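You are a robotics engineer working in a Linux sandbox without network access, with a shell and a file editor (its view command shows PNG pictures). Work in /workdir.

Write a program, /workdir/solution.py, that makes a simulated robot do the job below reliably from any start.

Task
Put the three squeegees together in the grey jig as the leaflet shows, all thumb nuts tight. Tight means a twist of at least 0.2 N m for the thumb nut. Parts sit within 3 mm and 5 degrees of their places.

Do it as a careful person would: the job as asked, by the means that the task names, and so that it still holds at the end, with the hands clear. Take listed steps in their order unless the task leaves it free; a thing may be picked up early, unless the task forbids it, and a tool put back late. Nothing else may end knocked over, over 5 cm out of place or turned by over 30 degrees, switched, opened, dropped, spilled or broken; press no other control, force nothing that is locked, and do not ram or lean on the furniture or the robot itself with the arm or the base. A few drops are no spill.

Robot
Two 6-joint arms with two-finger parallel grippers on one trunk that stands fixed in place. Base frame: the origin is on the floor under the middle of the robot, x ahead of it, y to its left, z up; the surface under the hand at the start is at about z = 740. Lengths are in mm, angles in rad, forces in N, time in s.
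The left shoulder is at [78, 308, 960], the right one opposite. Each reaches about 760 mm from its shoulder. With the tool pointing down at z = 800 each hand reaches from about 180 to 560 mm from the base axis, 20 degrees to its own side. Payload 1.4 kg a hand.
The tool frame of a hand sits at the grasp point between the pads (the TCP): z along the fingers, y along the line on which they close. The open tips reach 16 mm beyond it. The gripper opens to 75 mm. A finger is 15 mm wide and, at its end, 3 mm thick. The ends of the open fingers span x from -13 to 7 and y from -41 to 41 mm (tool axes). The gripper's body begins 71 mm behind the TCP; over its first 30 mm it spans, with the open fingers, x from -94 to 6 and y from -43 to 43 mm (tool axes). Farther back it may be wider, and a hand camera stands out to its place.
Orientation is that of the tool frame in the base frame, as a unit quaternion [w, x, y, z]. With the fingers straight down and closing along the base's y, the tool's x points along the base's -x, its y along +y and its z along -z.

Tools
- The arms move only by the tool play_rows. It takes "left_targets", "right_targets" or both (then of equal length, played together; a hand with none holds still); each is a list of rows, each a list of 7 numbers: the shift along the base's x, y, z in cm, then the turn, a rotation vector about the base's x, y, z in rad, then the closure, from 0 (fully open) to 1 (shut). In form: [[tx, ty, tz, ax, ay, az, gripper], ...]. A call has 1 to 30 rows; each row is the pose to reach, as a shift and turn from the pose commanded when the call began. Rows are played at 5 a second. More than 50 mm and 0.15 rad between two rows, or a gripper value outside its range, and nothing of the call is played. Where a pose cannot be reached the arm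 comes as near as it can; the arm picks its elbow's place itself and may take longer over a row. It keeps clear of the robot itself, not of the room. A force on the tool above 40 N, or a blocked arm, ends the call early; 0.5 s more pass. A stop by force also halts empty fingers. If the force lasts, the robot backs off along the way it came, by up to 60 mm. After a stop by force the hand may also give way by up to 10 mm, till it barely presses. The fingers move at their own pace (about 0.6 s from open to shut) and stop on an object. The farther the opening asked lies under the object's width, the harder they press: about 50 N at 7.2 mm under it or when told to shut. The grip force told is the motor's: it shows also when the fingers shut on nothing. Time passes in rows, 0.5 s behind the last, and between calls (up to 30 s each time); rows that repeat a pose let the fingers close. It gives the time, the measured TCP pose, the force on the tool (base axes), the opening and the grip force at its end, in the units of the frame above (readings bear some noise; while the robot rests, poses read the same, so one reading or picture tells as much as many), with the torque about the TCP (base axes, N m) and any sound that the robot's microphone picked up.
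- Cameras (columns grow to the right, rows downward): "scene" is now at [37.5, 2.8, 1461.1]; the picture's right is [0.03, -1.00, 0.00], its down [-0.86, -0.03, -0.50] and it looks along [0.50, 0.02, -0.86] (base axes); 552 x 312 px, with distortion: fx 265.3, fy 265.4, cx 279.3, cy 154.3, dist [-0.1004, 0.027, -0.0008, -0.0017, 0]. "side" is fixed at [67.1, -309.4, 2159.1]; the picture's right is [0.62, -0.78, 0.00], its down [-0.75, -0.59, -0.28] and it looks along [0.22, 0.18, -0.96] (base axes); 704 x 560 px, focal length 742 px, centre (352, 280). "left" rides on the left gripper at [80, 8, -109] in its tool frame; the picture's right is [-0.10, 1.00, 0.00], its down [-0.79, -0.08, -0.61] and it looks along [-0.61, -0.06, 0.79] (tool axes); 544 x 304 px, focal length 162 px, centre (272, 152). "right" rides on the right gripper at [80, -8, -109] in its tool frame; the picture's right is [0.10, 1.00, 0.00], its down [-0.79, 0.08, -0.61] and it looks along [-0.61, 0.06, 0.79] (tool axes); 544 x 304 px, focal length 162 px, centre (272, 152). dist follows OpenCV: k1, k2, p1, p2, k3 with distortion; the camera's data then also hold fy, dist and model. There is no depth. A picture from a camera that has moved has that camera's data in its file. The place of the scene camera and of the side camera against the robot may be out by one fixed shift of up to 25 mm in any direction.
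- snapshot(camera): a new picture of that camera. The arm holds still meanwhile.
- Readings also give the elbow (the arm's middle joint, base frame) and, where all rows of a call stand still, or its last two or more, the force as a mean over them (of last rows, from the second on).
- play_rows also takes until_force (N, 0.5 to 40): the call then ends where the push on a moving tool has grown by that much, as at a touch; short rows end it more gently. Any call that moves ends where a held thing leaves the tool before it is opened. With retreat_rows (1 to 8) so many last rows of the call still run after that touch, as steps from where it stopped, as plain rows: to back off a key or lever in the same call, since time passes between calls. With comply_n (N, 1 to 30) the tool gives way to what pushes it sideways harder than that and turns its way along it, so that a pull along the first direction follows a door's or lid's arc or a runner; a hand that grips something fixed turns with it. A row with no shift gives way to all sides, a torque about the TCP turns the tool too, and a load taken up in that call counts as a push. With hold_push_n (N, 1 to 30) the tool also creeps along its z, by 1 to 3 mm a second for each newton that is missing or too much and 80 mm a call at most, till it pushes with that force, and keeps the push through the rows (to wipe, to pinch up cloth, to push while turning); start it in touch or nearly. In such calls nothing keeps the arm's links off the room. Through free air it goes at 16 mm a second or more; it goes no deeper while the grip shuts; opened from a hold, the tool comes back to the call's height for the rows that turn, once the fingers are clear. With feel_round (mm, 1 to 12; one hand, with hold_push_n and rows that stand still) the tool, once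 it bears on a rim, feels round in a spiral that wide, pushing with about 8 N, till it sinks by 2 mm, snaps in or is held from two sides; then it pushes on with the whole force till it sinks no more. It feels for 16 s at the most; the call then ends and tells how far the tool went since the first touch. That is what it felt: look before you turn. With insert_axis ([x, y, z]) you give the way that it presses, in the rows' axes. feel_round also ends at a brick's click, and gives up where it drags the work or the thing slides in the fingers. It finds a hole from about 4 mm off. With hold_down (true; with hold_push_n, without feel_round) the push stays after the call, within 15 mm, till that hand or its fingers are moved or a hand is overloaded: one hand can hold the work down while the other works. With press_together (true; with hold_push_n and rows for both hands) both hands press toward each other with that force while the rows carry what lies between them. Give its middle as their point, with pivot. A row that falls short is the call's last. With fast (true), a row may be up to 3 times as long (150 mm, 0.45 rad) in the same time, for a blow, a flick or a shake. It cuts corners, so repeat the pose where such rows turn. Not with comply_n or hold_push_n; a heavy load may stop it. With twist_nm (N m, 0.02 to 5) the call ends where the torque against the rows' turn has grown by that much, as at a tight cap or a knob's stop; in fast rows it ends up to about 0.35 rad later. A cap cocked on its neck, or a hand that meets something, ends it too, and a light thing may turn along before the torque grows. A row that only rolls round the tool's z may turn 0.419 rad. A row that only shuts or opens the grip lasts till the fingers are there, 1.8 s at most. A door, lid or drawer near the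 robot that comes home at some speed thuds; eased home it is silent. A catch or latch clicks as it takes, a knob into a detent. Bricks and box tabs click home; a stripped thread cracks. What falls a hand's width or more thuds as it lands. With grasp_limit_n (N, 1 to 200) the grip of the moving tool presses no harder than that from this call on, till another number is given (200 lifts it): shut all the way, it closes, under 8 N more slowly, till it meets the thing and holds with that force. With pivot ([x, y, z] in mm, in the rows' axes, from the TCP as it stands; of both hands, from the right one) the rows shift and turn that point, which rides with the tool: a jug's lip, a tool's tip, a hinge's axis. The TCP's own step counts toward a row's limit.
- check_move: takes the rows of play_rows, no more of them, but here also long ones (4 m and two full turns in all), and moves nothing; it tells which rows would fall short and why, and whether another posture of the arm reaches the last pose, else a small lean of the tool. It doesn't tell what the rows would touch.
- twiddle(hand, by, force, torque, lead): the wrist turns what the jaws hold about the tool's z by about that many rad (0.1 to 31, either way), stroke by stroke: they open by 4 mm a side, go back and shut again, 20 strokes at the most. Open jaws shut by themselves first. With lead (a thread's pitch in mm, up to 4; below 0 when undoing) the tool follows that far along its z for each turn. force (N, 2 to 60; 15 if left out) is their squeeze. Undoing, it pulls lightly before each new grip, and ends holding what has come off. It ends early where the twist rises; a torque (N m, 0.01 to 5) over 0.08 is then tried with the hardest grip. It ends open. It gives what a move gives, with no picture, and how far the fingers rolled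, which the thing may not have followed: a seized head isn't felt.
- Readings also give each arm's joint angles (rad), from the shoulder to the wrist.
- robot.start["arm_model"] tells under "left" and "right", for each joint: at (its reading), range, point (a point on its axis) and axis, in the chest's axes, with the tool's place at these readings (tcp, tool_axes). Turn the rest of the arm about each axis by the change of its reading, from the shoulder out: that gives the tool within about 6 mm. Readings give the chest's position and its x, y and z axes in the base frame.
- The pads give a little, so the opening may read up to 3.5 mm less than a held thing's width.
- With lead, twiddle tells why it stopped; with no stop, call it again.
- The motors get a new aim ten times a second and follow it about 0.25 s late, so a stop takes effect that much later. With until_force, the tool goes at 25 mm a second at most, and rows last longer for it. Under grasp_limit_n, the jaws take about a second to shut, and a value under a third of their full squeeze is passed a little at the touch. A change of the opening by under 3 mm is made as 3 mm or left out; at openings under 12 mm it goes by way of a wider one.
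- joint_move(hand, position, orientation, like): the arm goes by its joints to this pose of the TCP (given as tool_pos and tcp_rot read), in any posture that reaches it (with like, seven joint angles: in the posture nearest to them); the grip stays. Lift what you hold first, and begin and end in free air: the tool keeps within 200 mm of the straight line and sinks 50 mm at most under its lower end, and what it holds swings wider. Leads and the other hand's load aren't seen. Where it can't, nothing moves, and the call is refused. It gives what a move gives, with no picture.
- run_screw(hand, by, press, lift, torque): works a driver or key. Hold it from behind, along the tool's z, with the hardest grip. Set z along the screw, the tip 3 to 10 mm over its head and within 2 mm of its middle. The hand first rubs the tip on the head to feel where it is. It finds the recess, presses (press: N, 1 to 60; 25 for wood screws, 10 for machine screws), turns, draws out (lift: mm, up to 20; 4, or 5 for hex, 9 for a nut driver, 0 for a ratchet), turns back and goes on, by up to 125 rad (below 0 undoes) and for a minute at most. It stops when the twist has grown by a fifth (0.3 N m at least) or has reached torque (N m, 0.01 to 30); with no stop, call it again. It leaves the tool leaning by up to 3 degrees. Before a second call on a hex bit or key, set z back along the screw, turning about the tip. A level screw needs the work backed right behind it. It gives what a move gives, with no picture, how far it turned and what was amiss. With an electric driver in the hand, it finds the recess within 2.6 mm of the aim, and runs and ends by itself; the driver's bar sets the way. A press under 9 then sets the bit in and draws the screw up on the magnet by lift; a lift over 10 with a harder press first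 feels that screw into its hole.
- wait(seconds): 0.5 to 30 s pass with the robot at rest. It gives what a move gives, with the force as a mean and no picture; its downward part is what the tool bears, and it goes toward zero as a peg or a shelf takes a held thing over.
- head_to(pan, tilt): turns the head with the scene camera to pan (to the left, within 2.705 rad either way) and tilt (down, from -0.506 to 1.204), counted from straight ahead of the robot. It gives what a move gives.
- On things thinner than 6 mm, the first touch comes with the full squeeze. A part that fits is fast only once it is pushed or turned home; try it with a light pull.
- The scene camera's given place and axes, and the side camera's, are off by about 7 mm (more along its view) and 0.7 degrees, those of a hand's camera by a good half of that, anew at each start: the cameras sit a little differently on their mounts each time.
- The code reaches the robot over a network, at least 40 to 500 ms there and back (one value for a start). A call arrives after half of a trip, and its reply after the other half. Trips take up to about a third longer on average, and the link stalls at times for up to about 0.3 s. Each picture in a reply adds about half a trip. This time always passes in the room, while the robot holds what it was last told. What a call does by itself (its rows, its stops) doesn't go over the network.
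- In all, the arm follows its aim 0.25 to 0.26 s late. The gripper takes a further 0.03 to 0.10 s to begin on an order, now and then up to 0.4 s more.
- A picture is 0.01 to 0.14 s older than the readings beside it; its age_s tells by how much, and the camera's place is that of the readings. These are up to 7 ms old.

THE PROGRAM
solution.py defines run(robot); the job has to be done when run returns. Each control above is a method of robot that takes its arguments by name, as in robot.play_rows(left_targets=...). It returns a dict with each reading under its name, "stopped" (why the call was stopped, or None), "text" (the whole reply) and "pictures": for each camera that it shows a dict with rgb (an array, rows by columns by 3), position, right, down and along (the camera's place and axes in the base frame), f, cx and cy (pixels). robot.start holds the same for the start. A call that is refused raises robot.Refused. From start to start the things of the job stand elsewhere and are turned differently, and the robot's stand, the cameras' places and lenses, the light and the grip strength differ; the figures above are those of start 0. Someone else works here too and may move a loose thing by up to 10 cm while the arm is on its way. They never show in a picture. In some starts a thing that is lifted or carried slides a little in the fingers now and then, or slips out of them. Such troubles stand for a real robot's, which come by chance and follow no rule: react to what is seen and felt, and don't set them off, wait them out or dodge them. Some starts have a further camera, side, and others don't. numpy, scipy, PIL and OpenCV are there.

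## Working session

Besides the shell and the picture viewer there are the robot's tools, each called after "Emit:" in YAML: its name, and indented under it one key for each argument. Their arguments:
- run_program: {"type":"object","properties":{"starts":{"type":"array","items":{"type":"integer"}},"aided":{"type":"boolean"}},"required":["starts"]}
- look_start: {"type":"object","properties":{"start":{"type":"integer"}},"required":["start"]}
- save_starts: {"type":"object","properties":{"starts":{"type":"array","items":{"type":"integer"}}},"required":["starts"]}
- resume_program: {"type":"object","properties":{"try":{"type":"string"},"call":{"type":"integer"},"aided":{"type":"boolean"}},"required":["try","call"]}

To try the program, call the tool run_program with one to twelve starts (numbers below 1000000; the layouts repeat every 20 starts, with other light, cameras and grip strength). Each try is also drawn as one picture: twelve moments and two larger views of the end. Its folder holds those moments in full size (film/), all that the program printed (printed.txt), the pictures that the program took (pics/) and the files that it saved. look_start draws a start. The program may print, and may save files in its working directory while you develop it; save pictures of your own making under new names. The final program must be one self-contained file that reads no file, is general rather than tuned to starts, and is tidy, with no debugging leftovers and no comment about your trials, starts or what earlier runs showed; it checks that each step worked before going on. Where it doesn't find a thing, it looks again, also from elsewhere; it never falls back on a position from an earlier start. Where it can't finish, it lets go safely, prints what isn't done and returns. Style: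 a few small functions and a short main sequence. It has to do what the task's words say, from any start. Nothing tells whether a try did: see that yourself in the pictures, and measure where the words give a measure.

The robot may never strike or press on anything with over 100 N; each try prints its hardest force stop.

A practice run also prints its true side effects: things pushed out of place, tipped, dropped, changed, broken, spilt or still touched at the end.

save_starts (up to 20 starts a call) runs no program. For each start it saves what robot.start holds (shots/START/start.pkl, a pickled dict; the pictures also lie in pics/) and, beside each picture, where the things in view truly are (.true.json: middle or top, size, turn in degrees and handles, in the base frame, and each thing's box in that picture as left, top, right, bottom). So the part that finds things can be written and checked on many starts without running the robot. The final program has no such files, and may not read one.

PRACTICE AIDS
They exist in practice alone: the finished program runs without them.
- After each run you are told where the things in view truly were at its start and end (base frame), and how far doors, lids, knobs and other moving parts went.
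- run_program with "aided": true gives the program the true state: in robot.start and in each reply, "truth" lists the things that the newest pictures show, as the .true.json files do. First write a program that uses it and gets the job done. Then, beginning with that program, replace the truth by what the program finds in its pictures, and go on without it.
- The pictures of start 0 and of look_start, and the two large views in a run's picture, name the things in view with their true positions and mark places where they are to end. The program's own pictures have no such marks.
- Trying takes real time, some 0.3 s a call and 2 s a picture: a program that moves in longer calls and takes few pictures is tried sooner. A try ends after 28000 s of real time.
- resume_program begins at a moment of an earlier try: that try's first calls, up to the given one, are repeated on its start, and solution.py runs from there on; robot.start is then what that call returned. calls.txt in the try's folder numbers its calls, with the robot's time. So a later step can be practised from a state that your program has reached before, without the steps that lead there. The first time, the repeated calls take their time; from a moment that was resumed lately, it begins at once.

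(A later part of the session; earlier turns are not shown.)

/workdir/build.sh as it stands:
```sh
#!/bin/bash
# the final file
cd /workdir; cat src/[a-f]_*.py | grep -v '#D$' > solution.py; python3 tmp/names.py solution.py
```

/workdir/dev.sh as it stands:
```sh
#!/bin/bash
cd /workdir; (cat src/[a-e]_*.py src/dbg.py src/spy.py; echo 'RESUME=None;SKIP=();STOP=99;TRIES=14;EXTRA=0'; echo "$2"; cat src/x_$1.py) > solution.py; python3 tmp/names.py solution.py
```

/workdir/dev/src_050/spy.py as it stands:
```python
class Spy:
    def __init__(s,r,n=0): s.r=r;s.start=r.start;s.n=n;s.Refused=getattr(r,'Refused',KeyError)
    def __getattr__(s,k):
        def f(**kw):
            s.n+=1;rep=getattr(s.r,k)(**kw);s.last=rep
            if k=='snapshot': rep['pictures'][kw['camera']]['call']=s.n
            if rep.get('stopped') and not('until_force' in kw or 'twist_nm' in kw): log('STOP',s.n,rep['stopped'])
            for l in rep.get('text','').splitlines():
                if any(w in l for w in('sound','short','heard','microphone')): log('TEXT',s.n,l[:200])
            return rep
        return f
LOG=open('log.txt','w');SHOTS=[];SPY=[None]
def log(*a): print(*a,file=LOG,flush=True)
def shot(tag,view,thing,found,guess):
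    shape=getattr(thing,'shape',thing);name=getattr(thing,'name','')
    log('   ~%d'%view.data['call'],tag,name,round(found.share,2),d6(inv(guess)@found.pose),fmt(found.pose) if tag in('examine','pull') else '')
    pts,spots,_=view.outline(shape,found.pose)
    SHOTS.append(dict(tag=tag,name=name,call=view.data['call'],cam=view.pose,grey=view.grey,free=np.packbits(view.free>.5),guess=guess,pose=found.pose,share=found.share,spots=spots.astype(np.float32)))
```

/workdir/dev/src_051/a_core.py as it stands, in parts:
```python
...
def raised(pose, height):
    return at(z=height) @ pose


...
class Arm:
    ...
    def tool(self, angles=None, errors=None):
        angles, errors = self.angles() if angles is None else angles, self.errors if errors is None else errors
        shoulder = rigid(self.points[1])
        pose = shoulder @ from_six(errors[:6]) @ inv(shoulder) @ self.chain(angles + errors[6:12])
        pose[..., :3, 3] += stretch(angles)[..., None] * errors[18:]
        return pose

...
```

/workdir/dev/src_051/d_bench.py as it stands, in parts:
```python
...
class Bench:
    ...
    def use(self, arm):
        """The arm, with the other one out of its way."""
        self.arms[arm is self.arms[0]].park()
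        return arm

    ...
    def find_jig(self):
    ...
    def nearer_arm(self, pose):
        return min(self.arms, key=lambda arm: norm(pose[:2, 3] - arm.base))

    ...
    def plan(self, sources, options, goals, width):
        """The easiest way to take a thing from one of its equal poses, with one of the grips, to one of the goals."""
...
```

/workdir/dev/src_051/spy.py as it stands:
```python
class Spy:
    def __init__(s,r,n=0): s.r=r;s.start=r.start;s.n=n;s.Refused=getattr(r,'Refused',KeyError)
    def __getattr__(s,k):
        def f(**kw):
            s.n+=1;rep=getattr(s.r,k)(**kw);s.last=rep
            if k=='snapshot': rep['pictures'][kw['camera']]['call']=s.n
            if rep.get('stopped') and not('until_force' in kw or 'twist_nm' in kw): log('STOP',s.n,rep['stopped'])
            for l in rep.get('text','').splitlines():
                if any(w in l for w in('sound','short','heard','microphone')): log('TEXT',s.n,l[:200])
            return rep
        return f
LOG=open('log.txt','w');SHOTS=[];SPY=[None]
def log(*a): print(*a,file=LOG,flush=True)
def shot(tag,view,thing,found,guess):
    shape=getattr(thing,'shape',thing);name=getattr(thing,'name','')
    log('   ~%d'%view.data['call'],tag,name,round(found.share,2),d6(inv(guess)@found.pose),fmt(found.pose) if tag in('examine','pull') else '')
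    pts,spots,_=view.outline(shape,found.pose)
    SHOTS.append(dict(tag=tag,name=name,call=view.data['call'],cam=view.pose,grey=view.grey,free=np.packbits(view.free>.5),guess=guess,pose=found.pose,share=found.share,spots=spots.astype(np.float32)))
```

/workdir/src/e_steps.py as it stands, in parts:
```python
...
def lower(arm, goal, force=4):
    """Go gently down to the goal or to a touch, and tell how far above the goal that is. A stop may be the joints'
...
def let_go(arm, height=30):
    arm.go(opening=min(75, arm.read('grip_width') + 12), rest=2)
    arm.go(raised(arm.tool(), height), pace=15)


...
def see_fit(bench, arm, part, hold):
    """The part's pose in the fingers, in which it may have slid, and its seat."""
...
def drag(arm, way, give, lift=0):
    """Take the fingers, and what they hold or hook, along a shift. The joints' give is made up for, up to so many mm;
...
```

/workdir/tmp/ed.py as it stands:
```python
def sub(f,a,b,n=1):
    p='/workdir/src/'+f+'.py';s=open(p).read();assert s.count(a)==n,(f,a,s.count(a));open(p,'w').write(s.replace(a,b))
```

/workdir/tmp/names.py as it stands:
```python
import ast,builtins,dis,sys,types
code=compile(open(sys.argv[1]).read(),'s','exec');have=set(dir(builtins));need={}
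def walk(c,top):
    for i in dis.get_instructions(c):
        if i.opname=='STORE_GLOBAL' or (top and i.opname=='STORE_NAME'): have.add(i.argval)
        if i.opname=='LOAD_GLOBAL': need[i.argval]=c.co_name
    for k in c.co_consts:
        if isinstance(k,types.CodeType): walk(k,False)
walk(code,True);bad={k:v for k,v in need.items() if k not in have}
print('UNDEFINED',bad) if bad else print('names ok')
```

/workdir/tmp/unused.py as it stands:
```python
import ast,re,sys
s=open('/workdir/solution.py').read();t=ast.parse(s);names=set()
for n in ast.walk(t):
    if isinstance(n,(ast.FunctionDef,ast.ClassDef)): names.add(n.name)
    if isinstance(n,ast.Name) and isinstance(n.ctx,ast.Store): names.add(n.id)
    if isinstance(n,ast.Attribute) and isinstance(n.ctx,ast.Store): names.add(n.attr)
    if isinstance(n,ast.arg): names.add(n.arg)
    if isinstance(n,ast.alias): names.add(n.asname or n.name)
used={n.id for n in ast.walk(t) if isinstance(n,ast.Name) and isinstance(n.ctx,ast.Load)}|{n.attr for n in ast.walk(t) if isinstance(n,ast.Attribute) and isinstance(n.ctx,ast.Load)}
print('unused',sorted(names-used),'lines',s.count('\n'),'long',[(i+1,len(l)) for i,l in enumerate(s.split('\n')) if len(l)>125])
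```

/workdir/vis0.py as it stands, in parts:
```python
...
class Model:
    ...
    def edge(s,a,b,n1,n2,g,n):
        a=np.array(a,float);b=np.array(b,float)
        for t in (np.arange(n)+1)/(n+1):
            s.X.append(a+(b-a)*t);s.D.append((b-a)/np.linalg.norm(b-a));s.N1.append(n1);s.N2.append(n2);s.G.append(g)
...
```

Emit:
resume_program:
  try: "052_start914"
  call: 1302

```text
start 914: the program ran to its end; ended at 2357 s after 40 calls; force stops 0; side effects: none; picture: runs/056_start914/film.png
truly, at the start (base frame, mm): squeegee jig middle [500.0, 0.0, 752.0], turned -90.0 degrees; long squeegee handle middle [629.0, 294.0, 766.0], turned -90.0 degrees; orange squeegee rubber middle [641.0, -311.0, 760.0], turned -85.0 degrees; long clamp bar middle [438.0, -328.0, 759.0], turned -85.0 degrees; medium squeegee handle middle [542.0, 294.0, 766.0], turned -90.0 degrees; green squeegee rubber middle [573.0, -316.0, 760.0], turned -85.0 degrees; medium clamp bar middle [389.0, -332.0, 759.0], turned -85.0 degrees; short squeegee handle middle [455.0, 295.0, 766.0], turned -90.0 degrees; blue squeegee rubber middle [505.0, -322.0, 760.0], turned -85.0 degrees; short clamp bar middle [339.0, -337.0, 759.0], turned -85.0 degrees; thumb nut middle [306.0, 280.0, 753.0], turned 90.0 degrees; thumb nut middle [484.0, 184.0, 757.0], turned 116.0 degrees; thumb nut middle [528.0, 406.0, 757.0], turned -26.0 degrees; thumb nut middle [432.0, 412.0, 757.0], turned -46.0 degrees; thumb nut middle [398.0, 284.0, 757.0], turned -170.0 degrees; thumb nut middle [309.0, 212.0, 750.0], turned 0.0 degrees
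truly, at the end (base frame, mm): squeegee jig middle [406.0, 0.0, 751.0], turned -90.0 degrees; long squeegee handle middle [505.0, 0.0, 773.0], turned -90.0 degrees; orange squeegee rubber middle [482.0, -1.0, 768.0], turned -90.0 degrees; long clamp bar middle [490.0, 0.0, 774.0], turned 90.0 degrees; medium squeegee handle middle [411.0, -1.0, 772.0], turned -90.0 degrees; green squeegee rubber middle [388.0, -1.0, 767.0], turned -90.0 degrees; medium clamp bar middle [396.0, -1.0, 773.0], turned 90.0 degrees; short squeegee handle middle [316.0, 0.0, 771.0], turned -90.0 degrees; blue squeegee rubber middle [292.0, -1.0, 766.0], turned -89.0 degrees; short clamp bar middle [301.0, -1.0, 773.0], turned 91.0 degrees; thumb nut middle [301.0, -30.0, 783.0], turned -103.0 degrees; thumb nut middle [490.0, -70.0, 785.0], turned 66.0 degrees; thumb nut middle [490.0, 70.0, 785.0], turned 13.0 degrees; thumb nut middle [301.0, 30.0, 783.0], turned -133.0 degrees; thumb nut middle [396.0, -51.0, 784.0], turned 164.0 degrees; thumb nut middle [396.0, 49.0, 784.0], turned 5.0 degrees
Giving up: stopped in row 1 (right hand): the held thing left the tool; the commanded pose is now the measured one
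NOT DONE 24
real 59 cpu 6
```

```bash
cd /workdir; d=$(ls -d runs/* | tail -1); echo $d; cut -c1-160 $d/log.txt
```

```text
runs/056_start914
CHECKPOINT 1303
== return_jig t 2299.1
jig (417.1 4.9 740.0 y-90.0 t0.0 -0.0) 0.78
 plan jig left 28 (304.6 -53.4 773.0 y-90.0 t0.0 -0.0) (491.1 5.0 740.0 y-90.0 t0.0 -0.0) (378.6 -53.3 773.0 y-90.0 t0.0 -0.0) 1.47
   ~1308 pick jig 0.68 [1.4 -0.3 -1.1 | -0.3 -0.4 -0.1] 
   settled 1 [ 0.2  -0.71 -0.01]
   ~1310 pick jig 0.6 [0.2 0.2 -0.2 | 0.1 0.3 -0.0] 
  lowered [0.2 0.7 2.4 | -0.2 -0.2 0.4] [-0.5  0.4 -0.1] False
  gripped 27.6
  drag [0. 0. 0.] [-0.3   0.27 -4.09] [ -0.3   1.3 -10.3] [ 0.17 -0.15  2.46]
  drag [7.4  0.01 0.  ] [-5.68  0.44 -3.2 ] [-4.2  1.3 -9. ] [ 3.56 -0.37  4.46]
  drag [14.8   0.02  0.  ] [-11.06   0.22  -2.73] [ -7.    0.8 -11.1] [10.16 -0.36  6.49]
  drag [22.2   0.03  0.  ] [-16.73   0.4   -2.23] [-10.4  -0.7  -9.8] [20.11 -0.24  8.78]
STOP 1317 stopped in row 3 (left hand): the held thing left the tool; the commanded pose is now the measured one
TROUBLE stopped in row 3 (left hand): the held thing left the tool; the commanded pose is now the measured one
== return_jig t 2319.3
jig (416.8 4.9 740.0 y-90.0 t0.0 -0.0) 0.77
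 plan jig right 28 (304.3 63.2 772.9 y90.0 t-0.0 0.0) (491.1 5.0 740.0 y-90.0 t0.0 -0.0) (378.5 63.3 772.9 y90.0 t-0.0 0.0) 1.55
   ~1326 pick jig 0.62 [0.1 0.5 0.2 | -0.0 -0.2 -0.1] 
   settled 3 [-0.22 -0.67 -0.56]
   ~1330 pick jig 0.57 [-0.6 -0.2 0.3 | 0.1 -0.1 0.2] 
  lowered [0.3 -2.0 0.7 | 0.1 0.0 0.1] [-0.7  0.2 -0.1] False
  gripped 27.6
  drag [0. 0. 0.] [ 0.31 -0.59 -4.59] [ 1.4  1.8 -5.4] [-0.2   0.33  2.76]
  drag [7.42 0.01 0.  ] [-5.36 -0.75 -4.46] [ -4.8  -1.9 -11.1] [2.99 0.72 5.5 ]
  drag [14.85  0.03  0.  ] [-11.02  -0.31  -3.3 ] [ -6.6   1.6 -10. ] [9.56 0.74 7.78]
  drag [22.27  0.04  0.  ] [-16.06  -0.32  -2.66] [-11.3  -2.  -11.6] [19.09  0.62 10.39]
  drag [29.7   0.05  0.  ] [-3.34 -1.15  2.55] [ 1.4  1.4 -0.8] [21.07  1.06  9.27]
STOP 1338 stopped in row 1 (right hand): the held thing left the tool; the commanded pose is now the measured one
TROUBLE stopped in row 1 (right hand): the held thing left the tool; the commanded pose is now the measured one
== withdraw t 2348.4
```

```bash
cd /workdir/tmp && python3 - <<'E'
from ed import sub
sub('e_steps','''    for shift in np.linspace(0, way, int(norm(way) / 8) + 2).tolist() + [way] * 4:
''','''    for shift in np.outer(np.r_[[0] * (lift // 4), np.linspace(0, 1, int(norm(way) / 8) + 2), [1] * 4], way):
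''')
sub('e_steps','drag(plan.arm, way, 65, lift=6)','drag(plan.arm, way, 65, lift=9 if bench.fitted else 6)')
E
cd ..; ./dev.sh dev 'TRIES=2;RESUME=("052_start914",1302)'; for f in runs/04[7-9]*/log.txt runs/050*/log.txt; do awk -v f=$f '/^== return_jig/{r=1;n++} r&&/left the tool/&&/TROUBLE/{s++} r&&/stuck/{k++} END{printf "%s:%d/%d/%d ",substr(f,15,3),n,s,k}' $f; done
```

```text
names ok
600:2/0/0 602:1/0/0 604:2/0/0 606:2/0/0 609:1/0/0 610:2/0/0 611:2/0/0 613:2/0/0 614:2/0/0 616:0/0/0 617:0/0/0 619:2/0/0 701:2/0/0 703:2/0/0 705:3/0/0 706:2/0/0 707:2/0/0 708:2/0/0 709:1/0/0 712:2/0/0 715:2/0/0 716:2/0/0 717:2/0/0 718:0/0/0 718:2/0/0 800:2/0/0 802:1/0/0 804:2/0/0 805:3/0/0 809:0/0/0 810:2/0/0 811:2/0/0 812:2/0/0 813:2/0/0 818:0/0/0 819:2/0/0 
```

Emit:
resume_program:
  try: "052_start914"
  call: 1302

```text
start 914: the program ran to its end; ended at 2341 s after 34 calls; force stops 0; side effects: none; picture: runs/057_start914/film.png
truly, at the start (base frame, mm): squeegee jig middle [500.0, 0.0, 752.0], turned -90.0 degrees; long squeegee handle middle [629.0, 294.0, 766.0], turned -90.0 degrees; orange squeegee rubber middle [641.0, -311.0, 760.0], turned -85.0 degrees; long clamp bar middle [438.0, -328.0, 759.0], turned -85.0 degrees; medium squeegee handle middle [542.0, 294.0, 766.0], turned -90.0 degrees; green squeegee rubber middle [573.0, -316.0, 760.0], turned -85.0 degrees; medium clamp bar middle [389.0, -332.0, 759.0], turned -85.0 degrees; short squeegee handle middle [455.0, 295.0, 766.0], turned -90.0 degrees; blue squeegee rubber middle [505.0, -322.0, 760.0], turned -85.0 degrees; short clamp bar middle [339.0, -337.0, 759.0], turned -85.0 degrees; thumb nut middle [306.0, 280.0, 753.0], turned 90.0 degrees; thumb nut middle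 [484.0, 184.0, 757.0], turned 116.0 degrees; thumb nut middle [528.0, 406.0, 757.0], turned -26.0 degrees; thumb nut middle [432.0, 412.0, 757.0], turned -46.0 degrees; thumb nut middle [398.0, 284.0, 757.0], turned -170.0 degrees; thumb nut middle [309.0, 212.0, 750.0], turned 0.0 degrees
truly, at the end (base frame, mm): squeegee jig middle [472.0, 4.0, 752.0], turned -87.0 degrees; long squeegee handle middle [571.0, 9.0, 773.0], turned -87.0 degrees; orange squeegee rubber middle [547.0, 7.0, 768.0], turned -87.0 degrees; long clamp bar middle [556.0, 8.0, 774.0], turned 93.0 degrees; medium squeegee handle middle [477.0, 4.0, 773.0], turned -87.0 degrees; green squeegee rubber middle [453.0, 2.0, 768.0], turned -87.0 degrees; medium clamp bar middle [462.0, 3.0, 774.0], turned 92.0 degrees; short squeegee handle middle [382.0, 1.0, 773.0], turned -88.0 degrees; blue squeegee rubber middle [358.0, -1.0, 768.0], turned -87.0 degrees; short clamp bar middle [367.0, 0.0, 774.0], turned 93.0 degrees; thumb nut middle [368.0, -30.0, 785.0], turned -100.0 degrees; thumb nut middle [559.0, -62.0, 785.0], turned 69.0 degrees; thumb nut middle [553.0, 78.0, 785.0], turned 16.0 degrees; thumb nut middle [366.0, 30.0, 785.0], turned -131.0 degrees; thumb nut middle [464.0, -47.0, 785.0], turned 167.0 degrees; thumb nut middle [459.0, 53.0, 785.0], turned 8.0 degrees
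real 73 cpu 4
```

```bash
cd /workdir; d=$(ls -d runs/* | tail -1); echo $d; cut -c1-160 $d/log.txt | tail -n +8
```

```text
runs/057_start914
  lowered [0.6 1.0 2.1 | -0.1 -0.1 0.3] [ 0.5  0.2 -0.3] False
  gripped 27.6
  drag [0. 0. 0.] [-0.01  0.67 -6.78] [ -0.4   2.1 -10.4] [-0.02 -0.35  4.08]
  drag [0. 0. 0.] [-0.21  0.13 -4.59] [  0.4   0.3 -12.8] [ 0.08 -0.39  6.84]
  drag [0. 0. 0.] [-0.71 -0.29 -3.3 ] [  0.4   2.  -14.8] [ 0.48 -0.18  8.82]
  drag [7.4  0.01 0.  ] [-3.71 -0.46  0.76] [ -0.7  -1.  -11.8] [2.7  0.11 8.48]
  drag [14.8   0.02  0.  ] [-7.4  -2.98  1.78] [ -6.6   0.8 -10.8] [7.11 1.95 7.67]
  drag [22.2   0.03  0.  ] [-10.78  -5.36  -0.02] [ -9.4  -0.6 -10.6] [13.46  5.31  8.2 ]
  drag [29.6   0.03  0.  ] [-7.11 -2.31 -0.83] [ -5.2  -3.5 -11.5] [17.6   6.85  9.24]
  drag [37.    0.04  0.  ] [-5.29 -0.56 -1.08] [ -7.1   1.  -11. ] [20.63  7.43 10.34]
  drag [44.4   0.05  0.  ] [-2.31  0.98 -0.62] [ -6.9  -0.9 -12.7] [21.9   7.05 11.08]
  drag [51.8   0.06  0.  ] [-1.78  3.13 -1.12] [ -7.3   1.8 -12. ] [22.87  5.42 11.99]
  drag [59.2   0.07  0.  ] [-3.75  2.07  1.38] [ -7.4   0.2 -11.7] [25.03  4.49 11.47]
  drag [66.59  0.08  0.  ] [-1.46  1.44  0.76] [ -8.2   2.8 -10.5] [25.84  3.91 11.24]
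  drag [73.99  0.08  0.  ] [-1.62  2.03  0.36] [ -9.3   1.9 -11.8] [26.76  2.99 11.23]
  drag [73.99  0.08  0.  ] [-1.31  1.13  1.05] [ -6.8   2.3 -11.3] [27.55  2.29 10.69]
  drag [73.99  0.08  0.  ] [-0.8   0.84  0.75] [ -8.7   0.9 -10.3] [28.03  1.78 10.3 ]
  drag [73.99  0.08  0.  ] [-0.21  0.85 -0.86] [ -8.2  -1.1 -11.5] [28.16  1.25 10.84]
  drag [73.99  0.08  0.  ] [-0.31  0.66 -0.87] [ -8.3   0.  -11.4] [28.34  0.84 11.39]
== return_jig t 2334.0
jig (483.7 9.4 740.0 y-87.4 t0.0 -0.0) 0.76
== withdraw t 2340.0
```

```bash
cd /workdir/tmp && python3 - <<'E'
from ed import sub
sub('e_steps','drag(plan.arm, way, 65, lift=9 if bench.fitted else 6)','drag(plan.arm, way, 65, lift=min(3 + 3 * len(bench.tried), 12))')
sub('e_steps','''    """Slide the jig by one of its nearest brackets. That end is raised a little, so as not to catch on the table's edge."""
''','''    """Slide the jig by one of its nearest brackets. That end is raised, more with each attempt, so as not to catch on
    the table's edge."""
''')
sub('e_steps','''        lower(arm, raised(seat @ aside, part.release - 1) @ inv(seen))
        seen, seat = see_fit(bench, arm, part, hold)
''','''        lower(arm, raised(seat @ aside, part.release - 1) @ inv(seen))
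        by_hand = (arm.tool() @ hold - seat)[2, 3]              # a picture may mistake its height in the fingers
        log('  by hand', round(by_hand, 1)) #D
        if isinstance(part, Nut) and by_hand < part.entered:
            return let_go(arm)                                  # its thread may have caught, so it must not be lifted
        seen, seat = see_fit(bench, arm, part, hold)
''')
sub('e_steps','''        as_taken = (arm.tool() @ hold - seat)[2, 3]             # one picture may mistake its height in the fingers
        if across < 8 and max(height, as_taken - 2) < part.entered:
''','''        if across < 8 and max(height, by_hand - 2) < part.entered:
''')
sub('e_steps',''' round((arm.tool() @ hold - seat)[2, 3], 1), d6''',''' d6''')
sub('e_steps','''    arm = bench.use(bench.nearer_arm(bench.jig @ nut.seat))
    stroke''','''    arm = bench.nearer_arm(bench.find_jig() @ nut.seat)
    stroke''')
E
cd ..; ./build.sh; python3 tmp/unused.py | tail -1; ./dev.sh dev; sed -n '/^def insert/,/^def press_home/p' src/e_steps.py; cat tmp/rep.py; rm -rf runs/050*/pics.none; df -h . | tail -1
```

```text
names ok
unused ['_', 'run'] lines 1378 long []
names ok
def insert(bench, part, plan, hold):
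    """Line the held part up over its seat and lower it. Where it doesn't go in, try a little to the side."""
    arm, twin = plan.arm, inv(bench.jig @ part.seat) @ plan.goal
    arm.travel(raised(plan.goal @ inv(hold), part.rim + 14))
    bench.carried[part] = plan.goal
    seen, seat = see_fit(bench, arm, part, hold)
    if isinstance(part, Nut):
        hold = seen = feel_height(arm, part, seen, seat @ twin)
    arm.go(raised(seat @ twin, part.rim + 5) @ inv(seen), pace=10)
    seen, seat = see_fit(bench, arm, part, hold)
    for aside in twin @ SEARCH:
        arm.settle(raised(seat @ aside, part.rim + 3.5) @ inv(seen))
        lower(arm, raised(seat @ aside, part.release - 1) @ inv(seen))
        by_hand = (arm.tool() @ hold - seat)[2, 3]              # a picture may mistake its height in the fingers
        log('  by hand', round(by_hand, 1)) #D
        if isinstance(part, Nut) and by_hand < part.entered:
            return let_go(arm)                                  # its thread may have caught, so it must not be lifted
        seen, seat = see_fit(bench, arm, part, hold)
        across, height = gap(part, arm.tool() @ seen, seat @ twin)
        log('  down', round(across, 2), round(height, 1), d6(inv(seat @ twin) @ arm.tool() @ seen)) #D
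        if across < 8 and max(height, by_hand - 2) < part.entered:
            if isinstance(part, Strip):
                arm.go(raised(arm.tool(), 3.5))                 # off the handle, which an opening finger would shift
            return let_go(arm)
        arm.go(raised(arm.tool(), max(4, part.rim + 4 - height)), pace=10)
    raise Trouble(f'the {part.name} does not go into its place')


def seen_gap(bench, arm, part):
    """The gap between a part that was let go and its seat."""
    view = arm.look()
    seat = bench.see_seat(view, part, part)
    found = best_fit(part.filtered(view), part.shape, [seat, raised(seat, 5)], (.5, .5, 5, .01, .04, .008), 4)
    shot('seated', view, part, found, seat) #D
    missing = found.share < .4 or (found.pose - seat)[2, 3] < -6 or isinstance(part, Strip) and part.is_missing(view, seat)
    return (np.inf, np.inf) if missing else gap(part, found.pose, seat)


def press_home(part, plan):
# rep.py run : short report of each start of a run
import sys,glob,re
for d in sorted(glob.glob('/workdir/runs/'+sys.argv[1]+'*')):
    try: L=open(d+'/log.txt').read().splitlines()
    except Exception: print(d,'no log');continue
    out=[];cur='';ck=''
    for l in L:
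        if l.startswith('CHECKPOINT'): ck=l.split()[1]
        if l.startswith('=='): cur=re.sub(r"squeegee's | t [\d.]+$",'',l[3:])
        if l.startswith('TROUBLE') and not any(w in l for w in('cannot be taken','come nearer','go back')): out.append('[%s %s] %s'%(ck,cur,l[8:]))
        if l.startswith(('STOP','TEXT')): out.append('[%s %s] %s'%(ck,cur,re.sub(r'[\d.]+','',l.replace('out of reach, approached as far as the arm can','')) [:75] if l[0]=='T' else l[:75]))
    hops=sum(1 for l in L if l.startswith('  down'))-sum(1 for l in L if 'seated' in l and l.startswith('   ~'))
    print(d.split('/')[-1],'steps',sum(l.startswith('==') for l in L),'stopovers',sum(l.startswith(' stopover') for l in L),'pulls',sum(l.startswith(' pull') for l in L),'hops',sum(1 for a,b in zip(L,L[1:]) if a.startswith('  down') and 'hold' in b),'last:',cur)
    prev=None
    for o in out:
        if o!=prev: print('   ',o)
        prev=o
/dev/vda        252G   11G   72G  13% /
```

```bash
cd /workdir/tmp && cat > t_f.py <<'E'
import glob,re,numpy as np,collections
R=[]
for f in sorted(glob.glob('/workdir/runs/04[0-9]*/log.txt')+glob.glob('/workdir/runs/050*/log.txt')):
    felt=None
    for l in open(f):
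        if l.startswith('== place'): felt=None
        if l.startswith('  felt'): felt=float(l.split()[1]);D=[]
        if l.startswith('  down') and felt: D.append(float(l.split()[2]))
        if l.startswith('== tighten') and felt and D: R.append((felt,D[-1],len(D)));felt=None
R=np.array(R)
for k in sorted(set(R[:,0]//1)):
    v=R[R[:,0]//1==k];print(k,len(v),v[:,1].mean().round(1),v[:,1].min(),v[:,1].max(),v[:,2].mean().round(1))
E
python3 t_f.py
```

```text
9.0 3 7.2 6.5 7.9 4.3
10.0 2 7.4 7.0 7.9 7.0
11.0 12 7.0 6.3 7.6 2.2
12.0 28 6.8 5.9 8.2 1.6
13.0 72 6.9 5.7 8.1 1.4
14.0 107 6.8 5.1 8.1 1.3
15.0 56 6.7 5.3 8.5 1.4
16.0 22 6.3 5.3 7.1 1.1
17.0 10 6.5 5.5 7.3 1.2
18.0 7 6.6 5.8 7.2 1.0
19.0 2 5.8 5.6 5.9 1.0
20.0 1 5.5 5.5 5.5 3.0
21.0 1 6.1 6.1 6.1 1.0
```

```bash
cd /workdir/tmp && python3 - <<'E'
from ed import sub
sub('e_steps','nut.rim - 6) @ inv(hold))','nut.rim - 9) @ inv(hold))')
E
cd ..; ./dev.sh dev; cp -r src dev/src_058
```

```text
names ok
```

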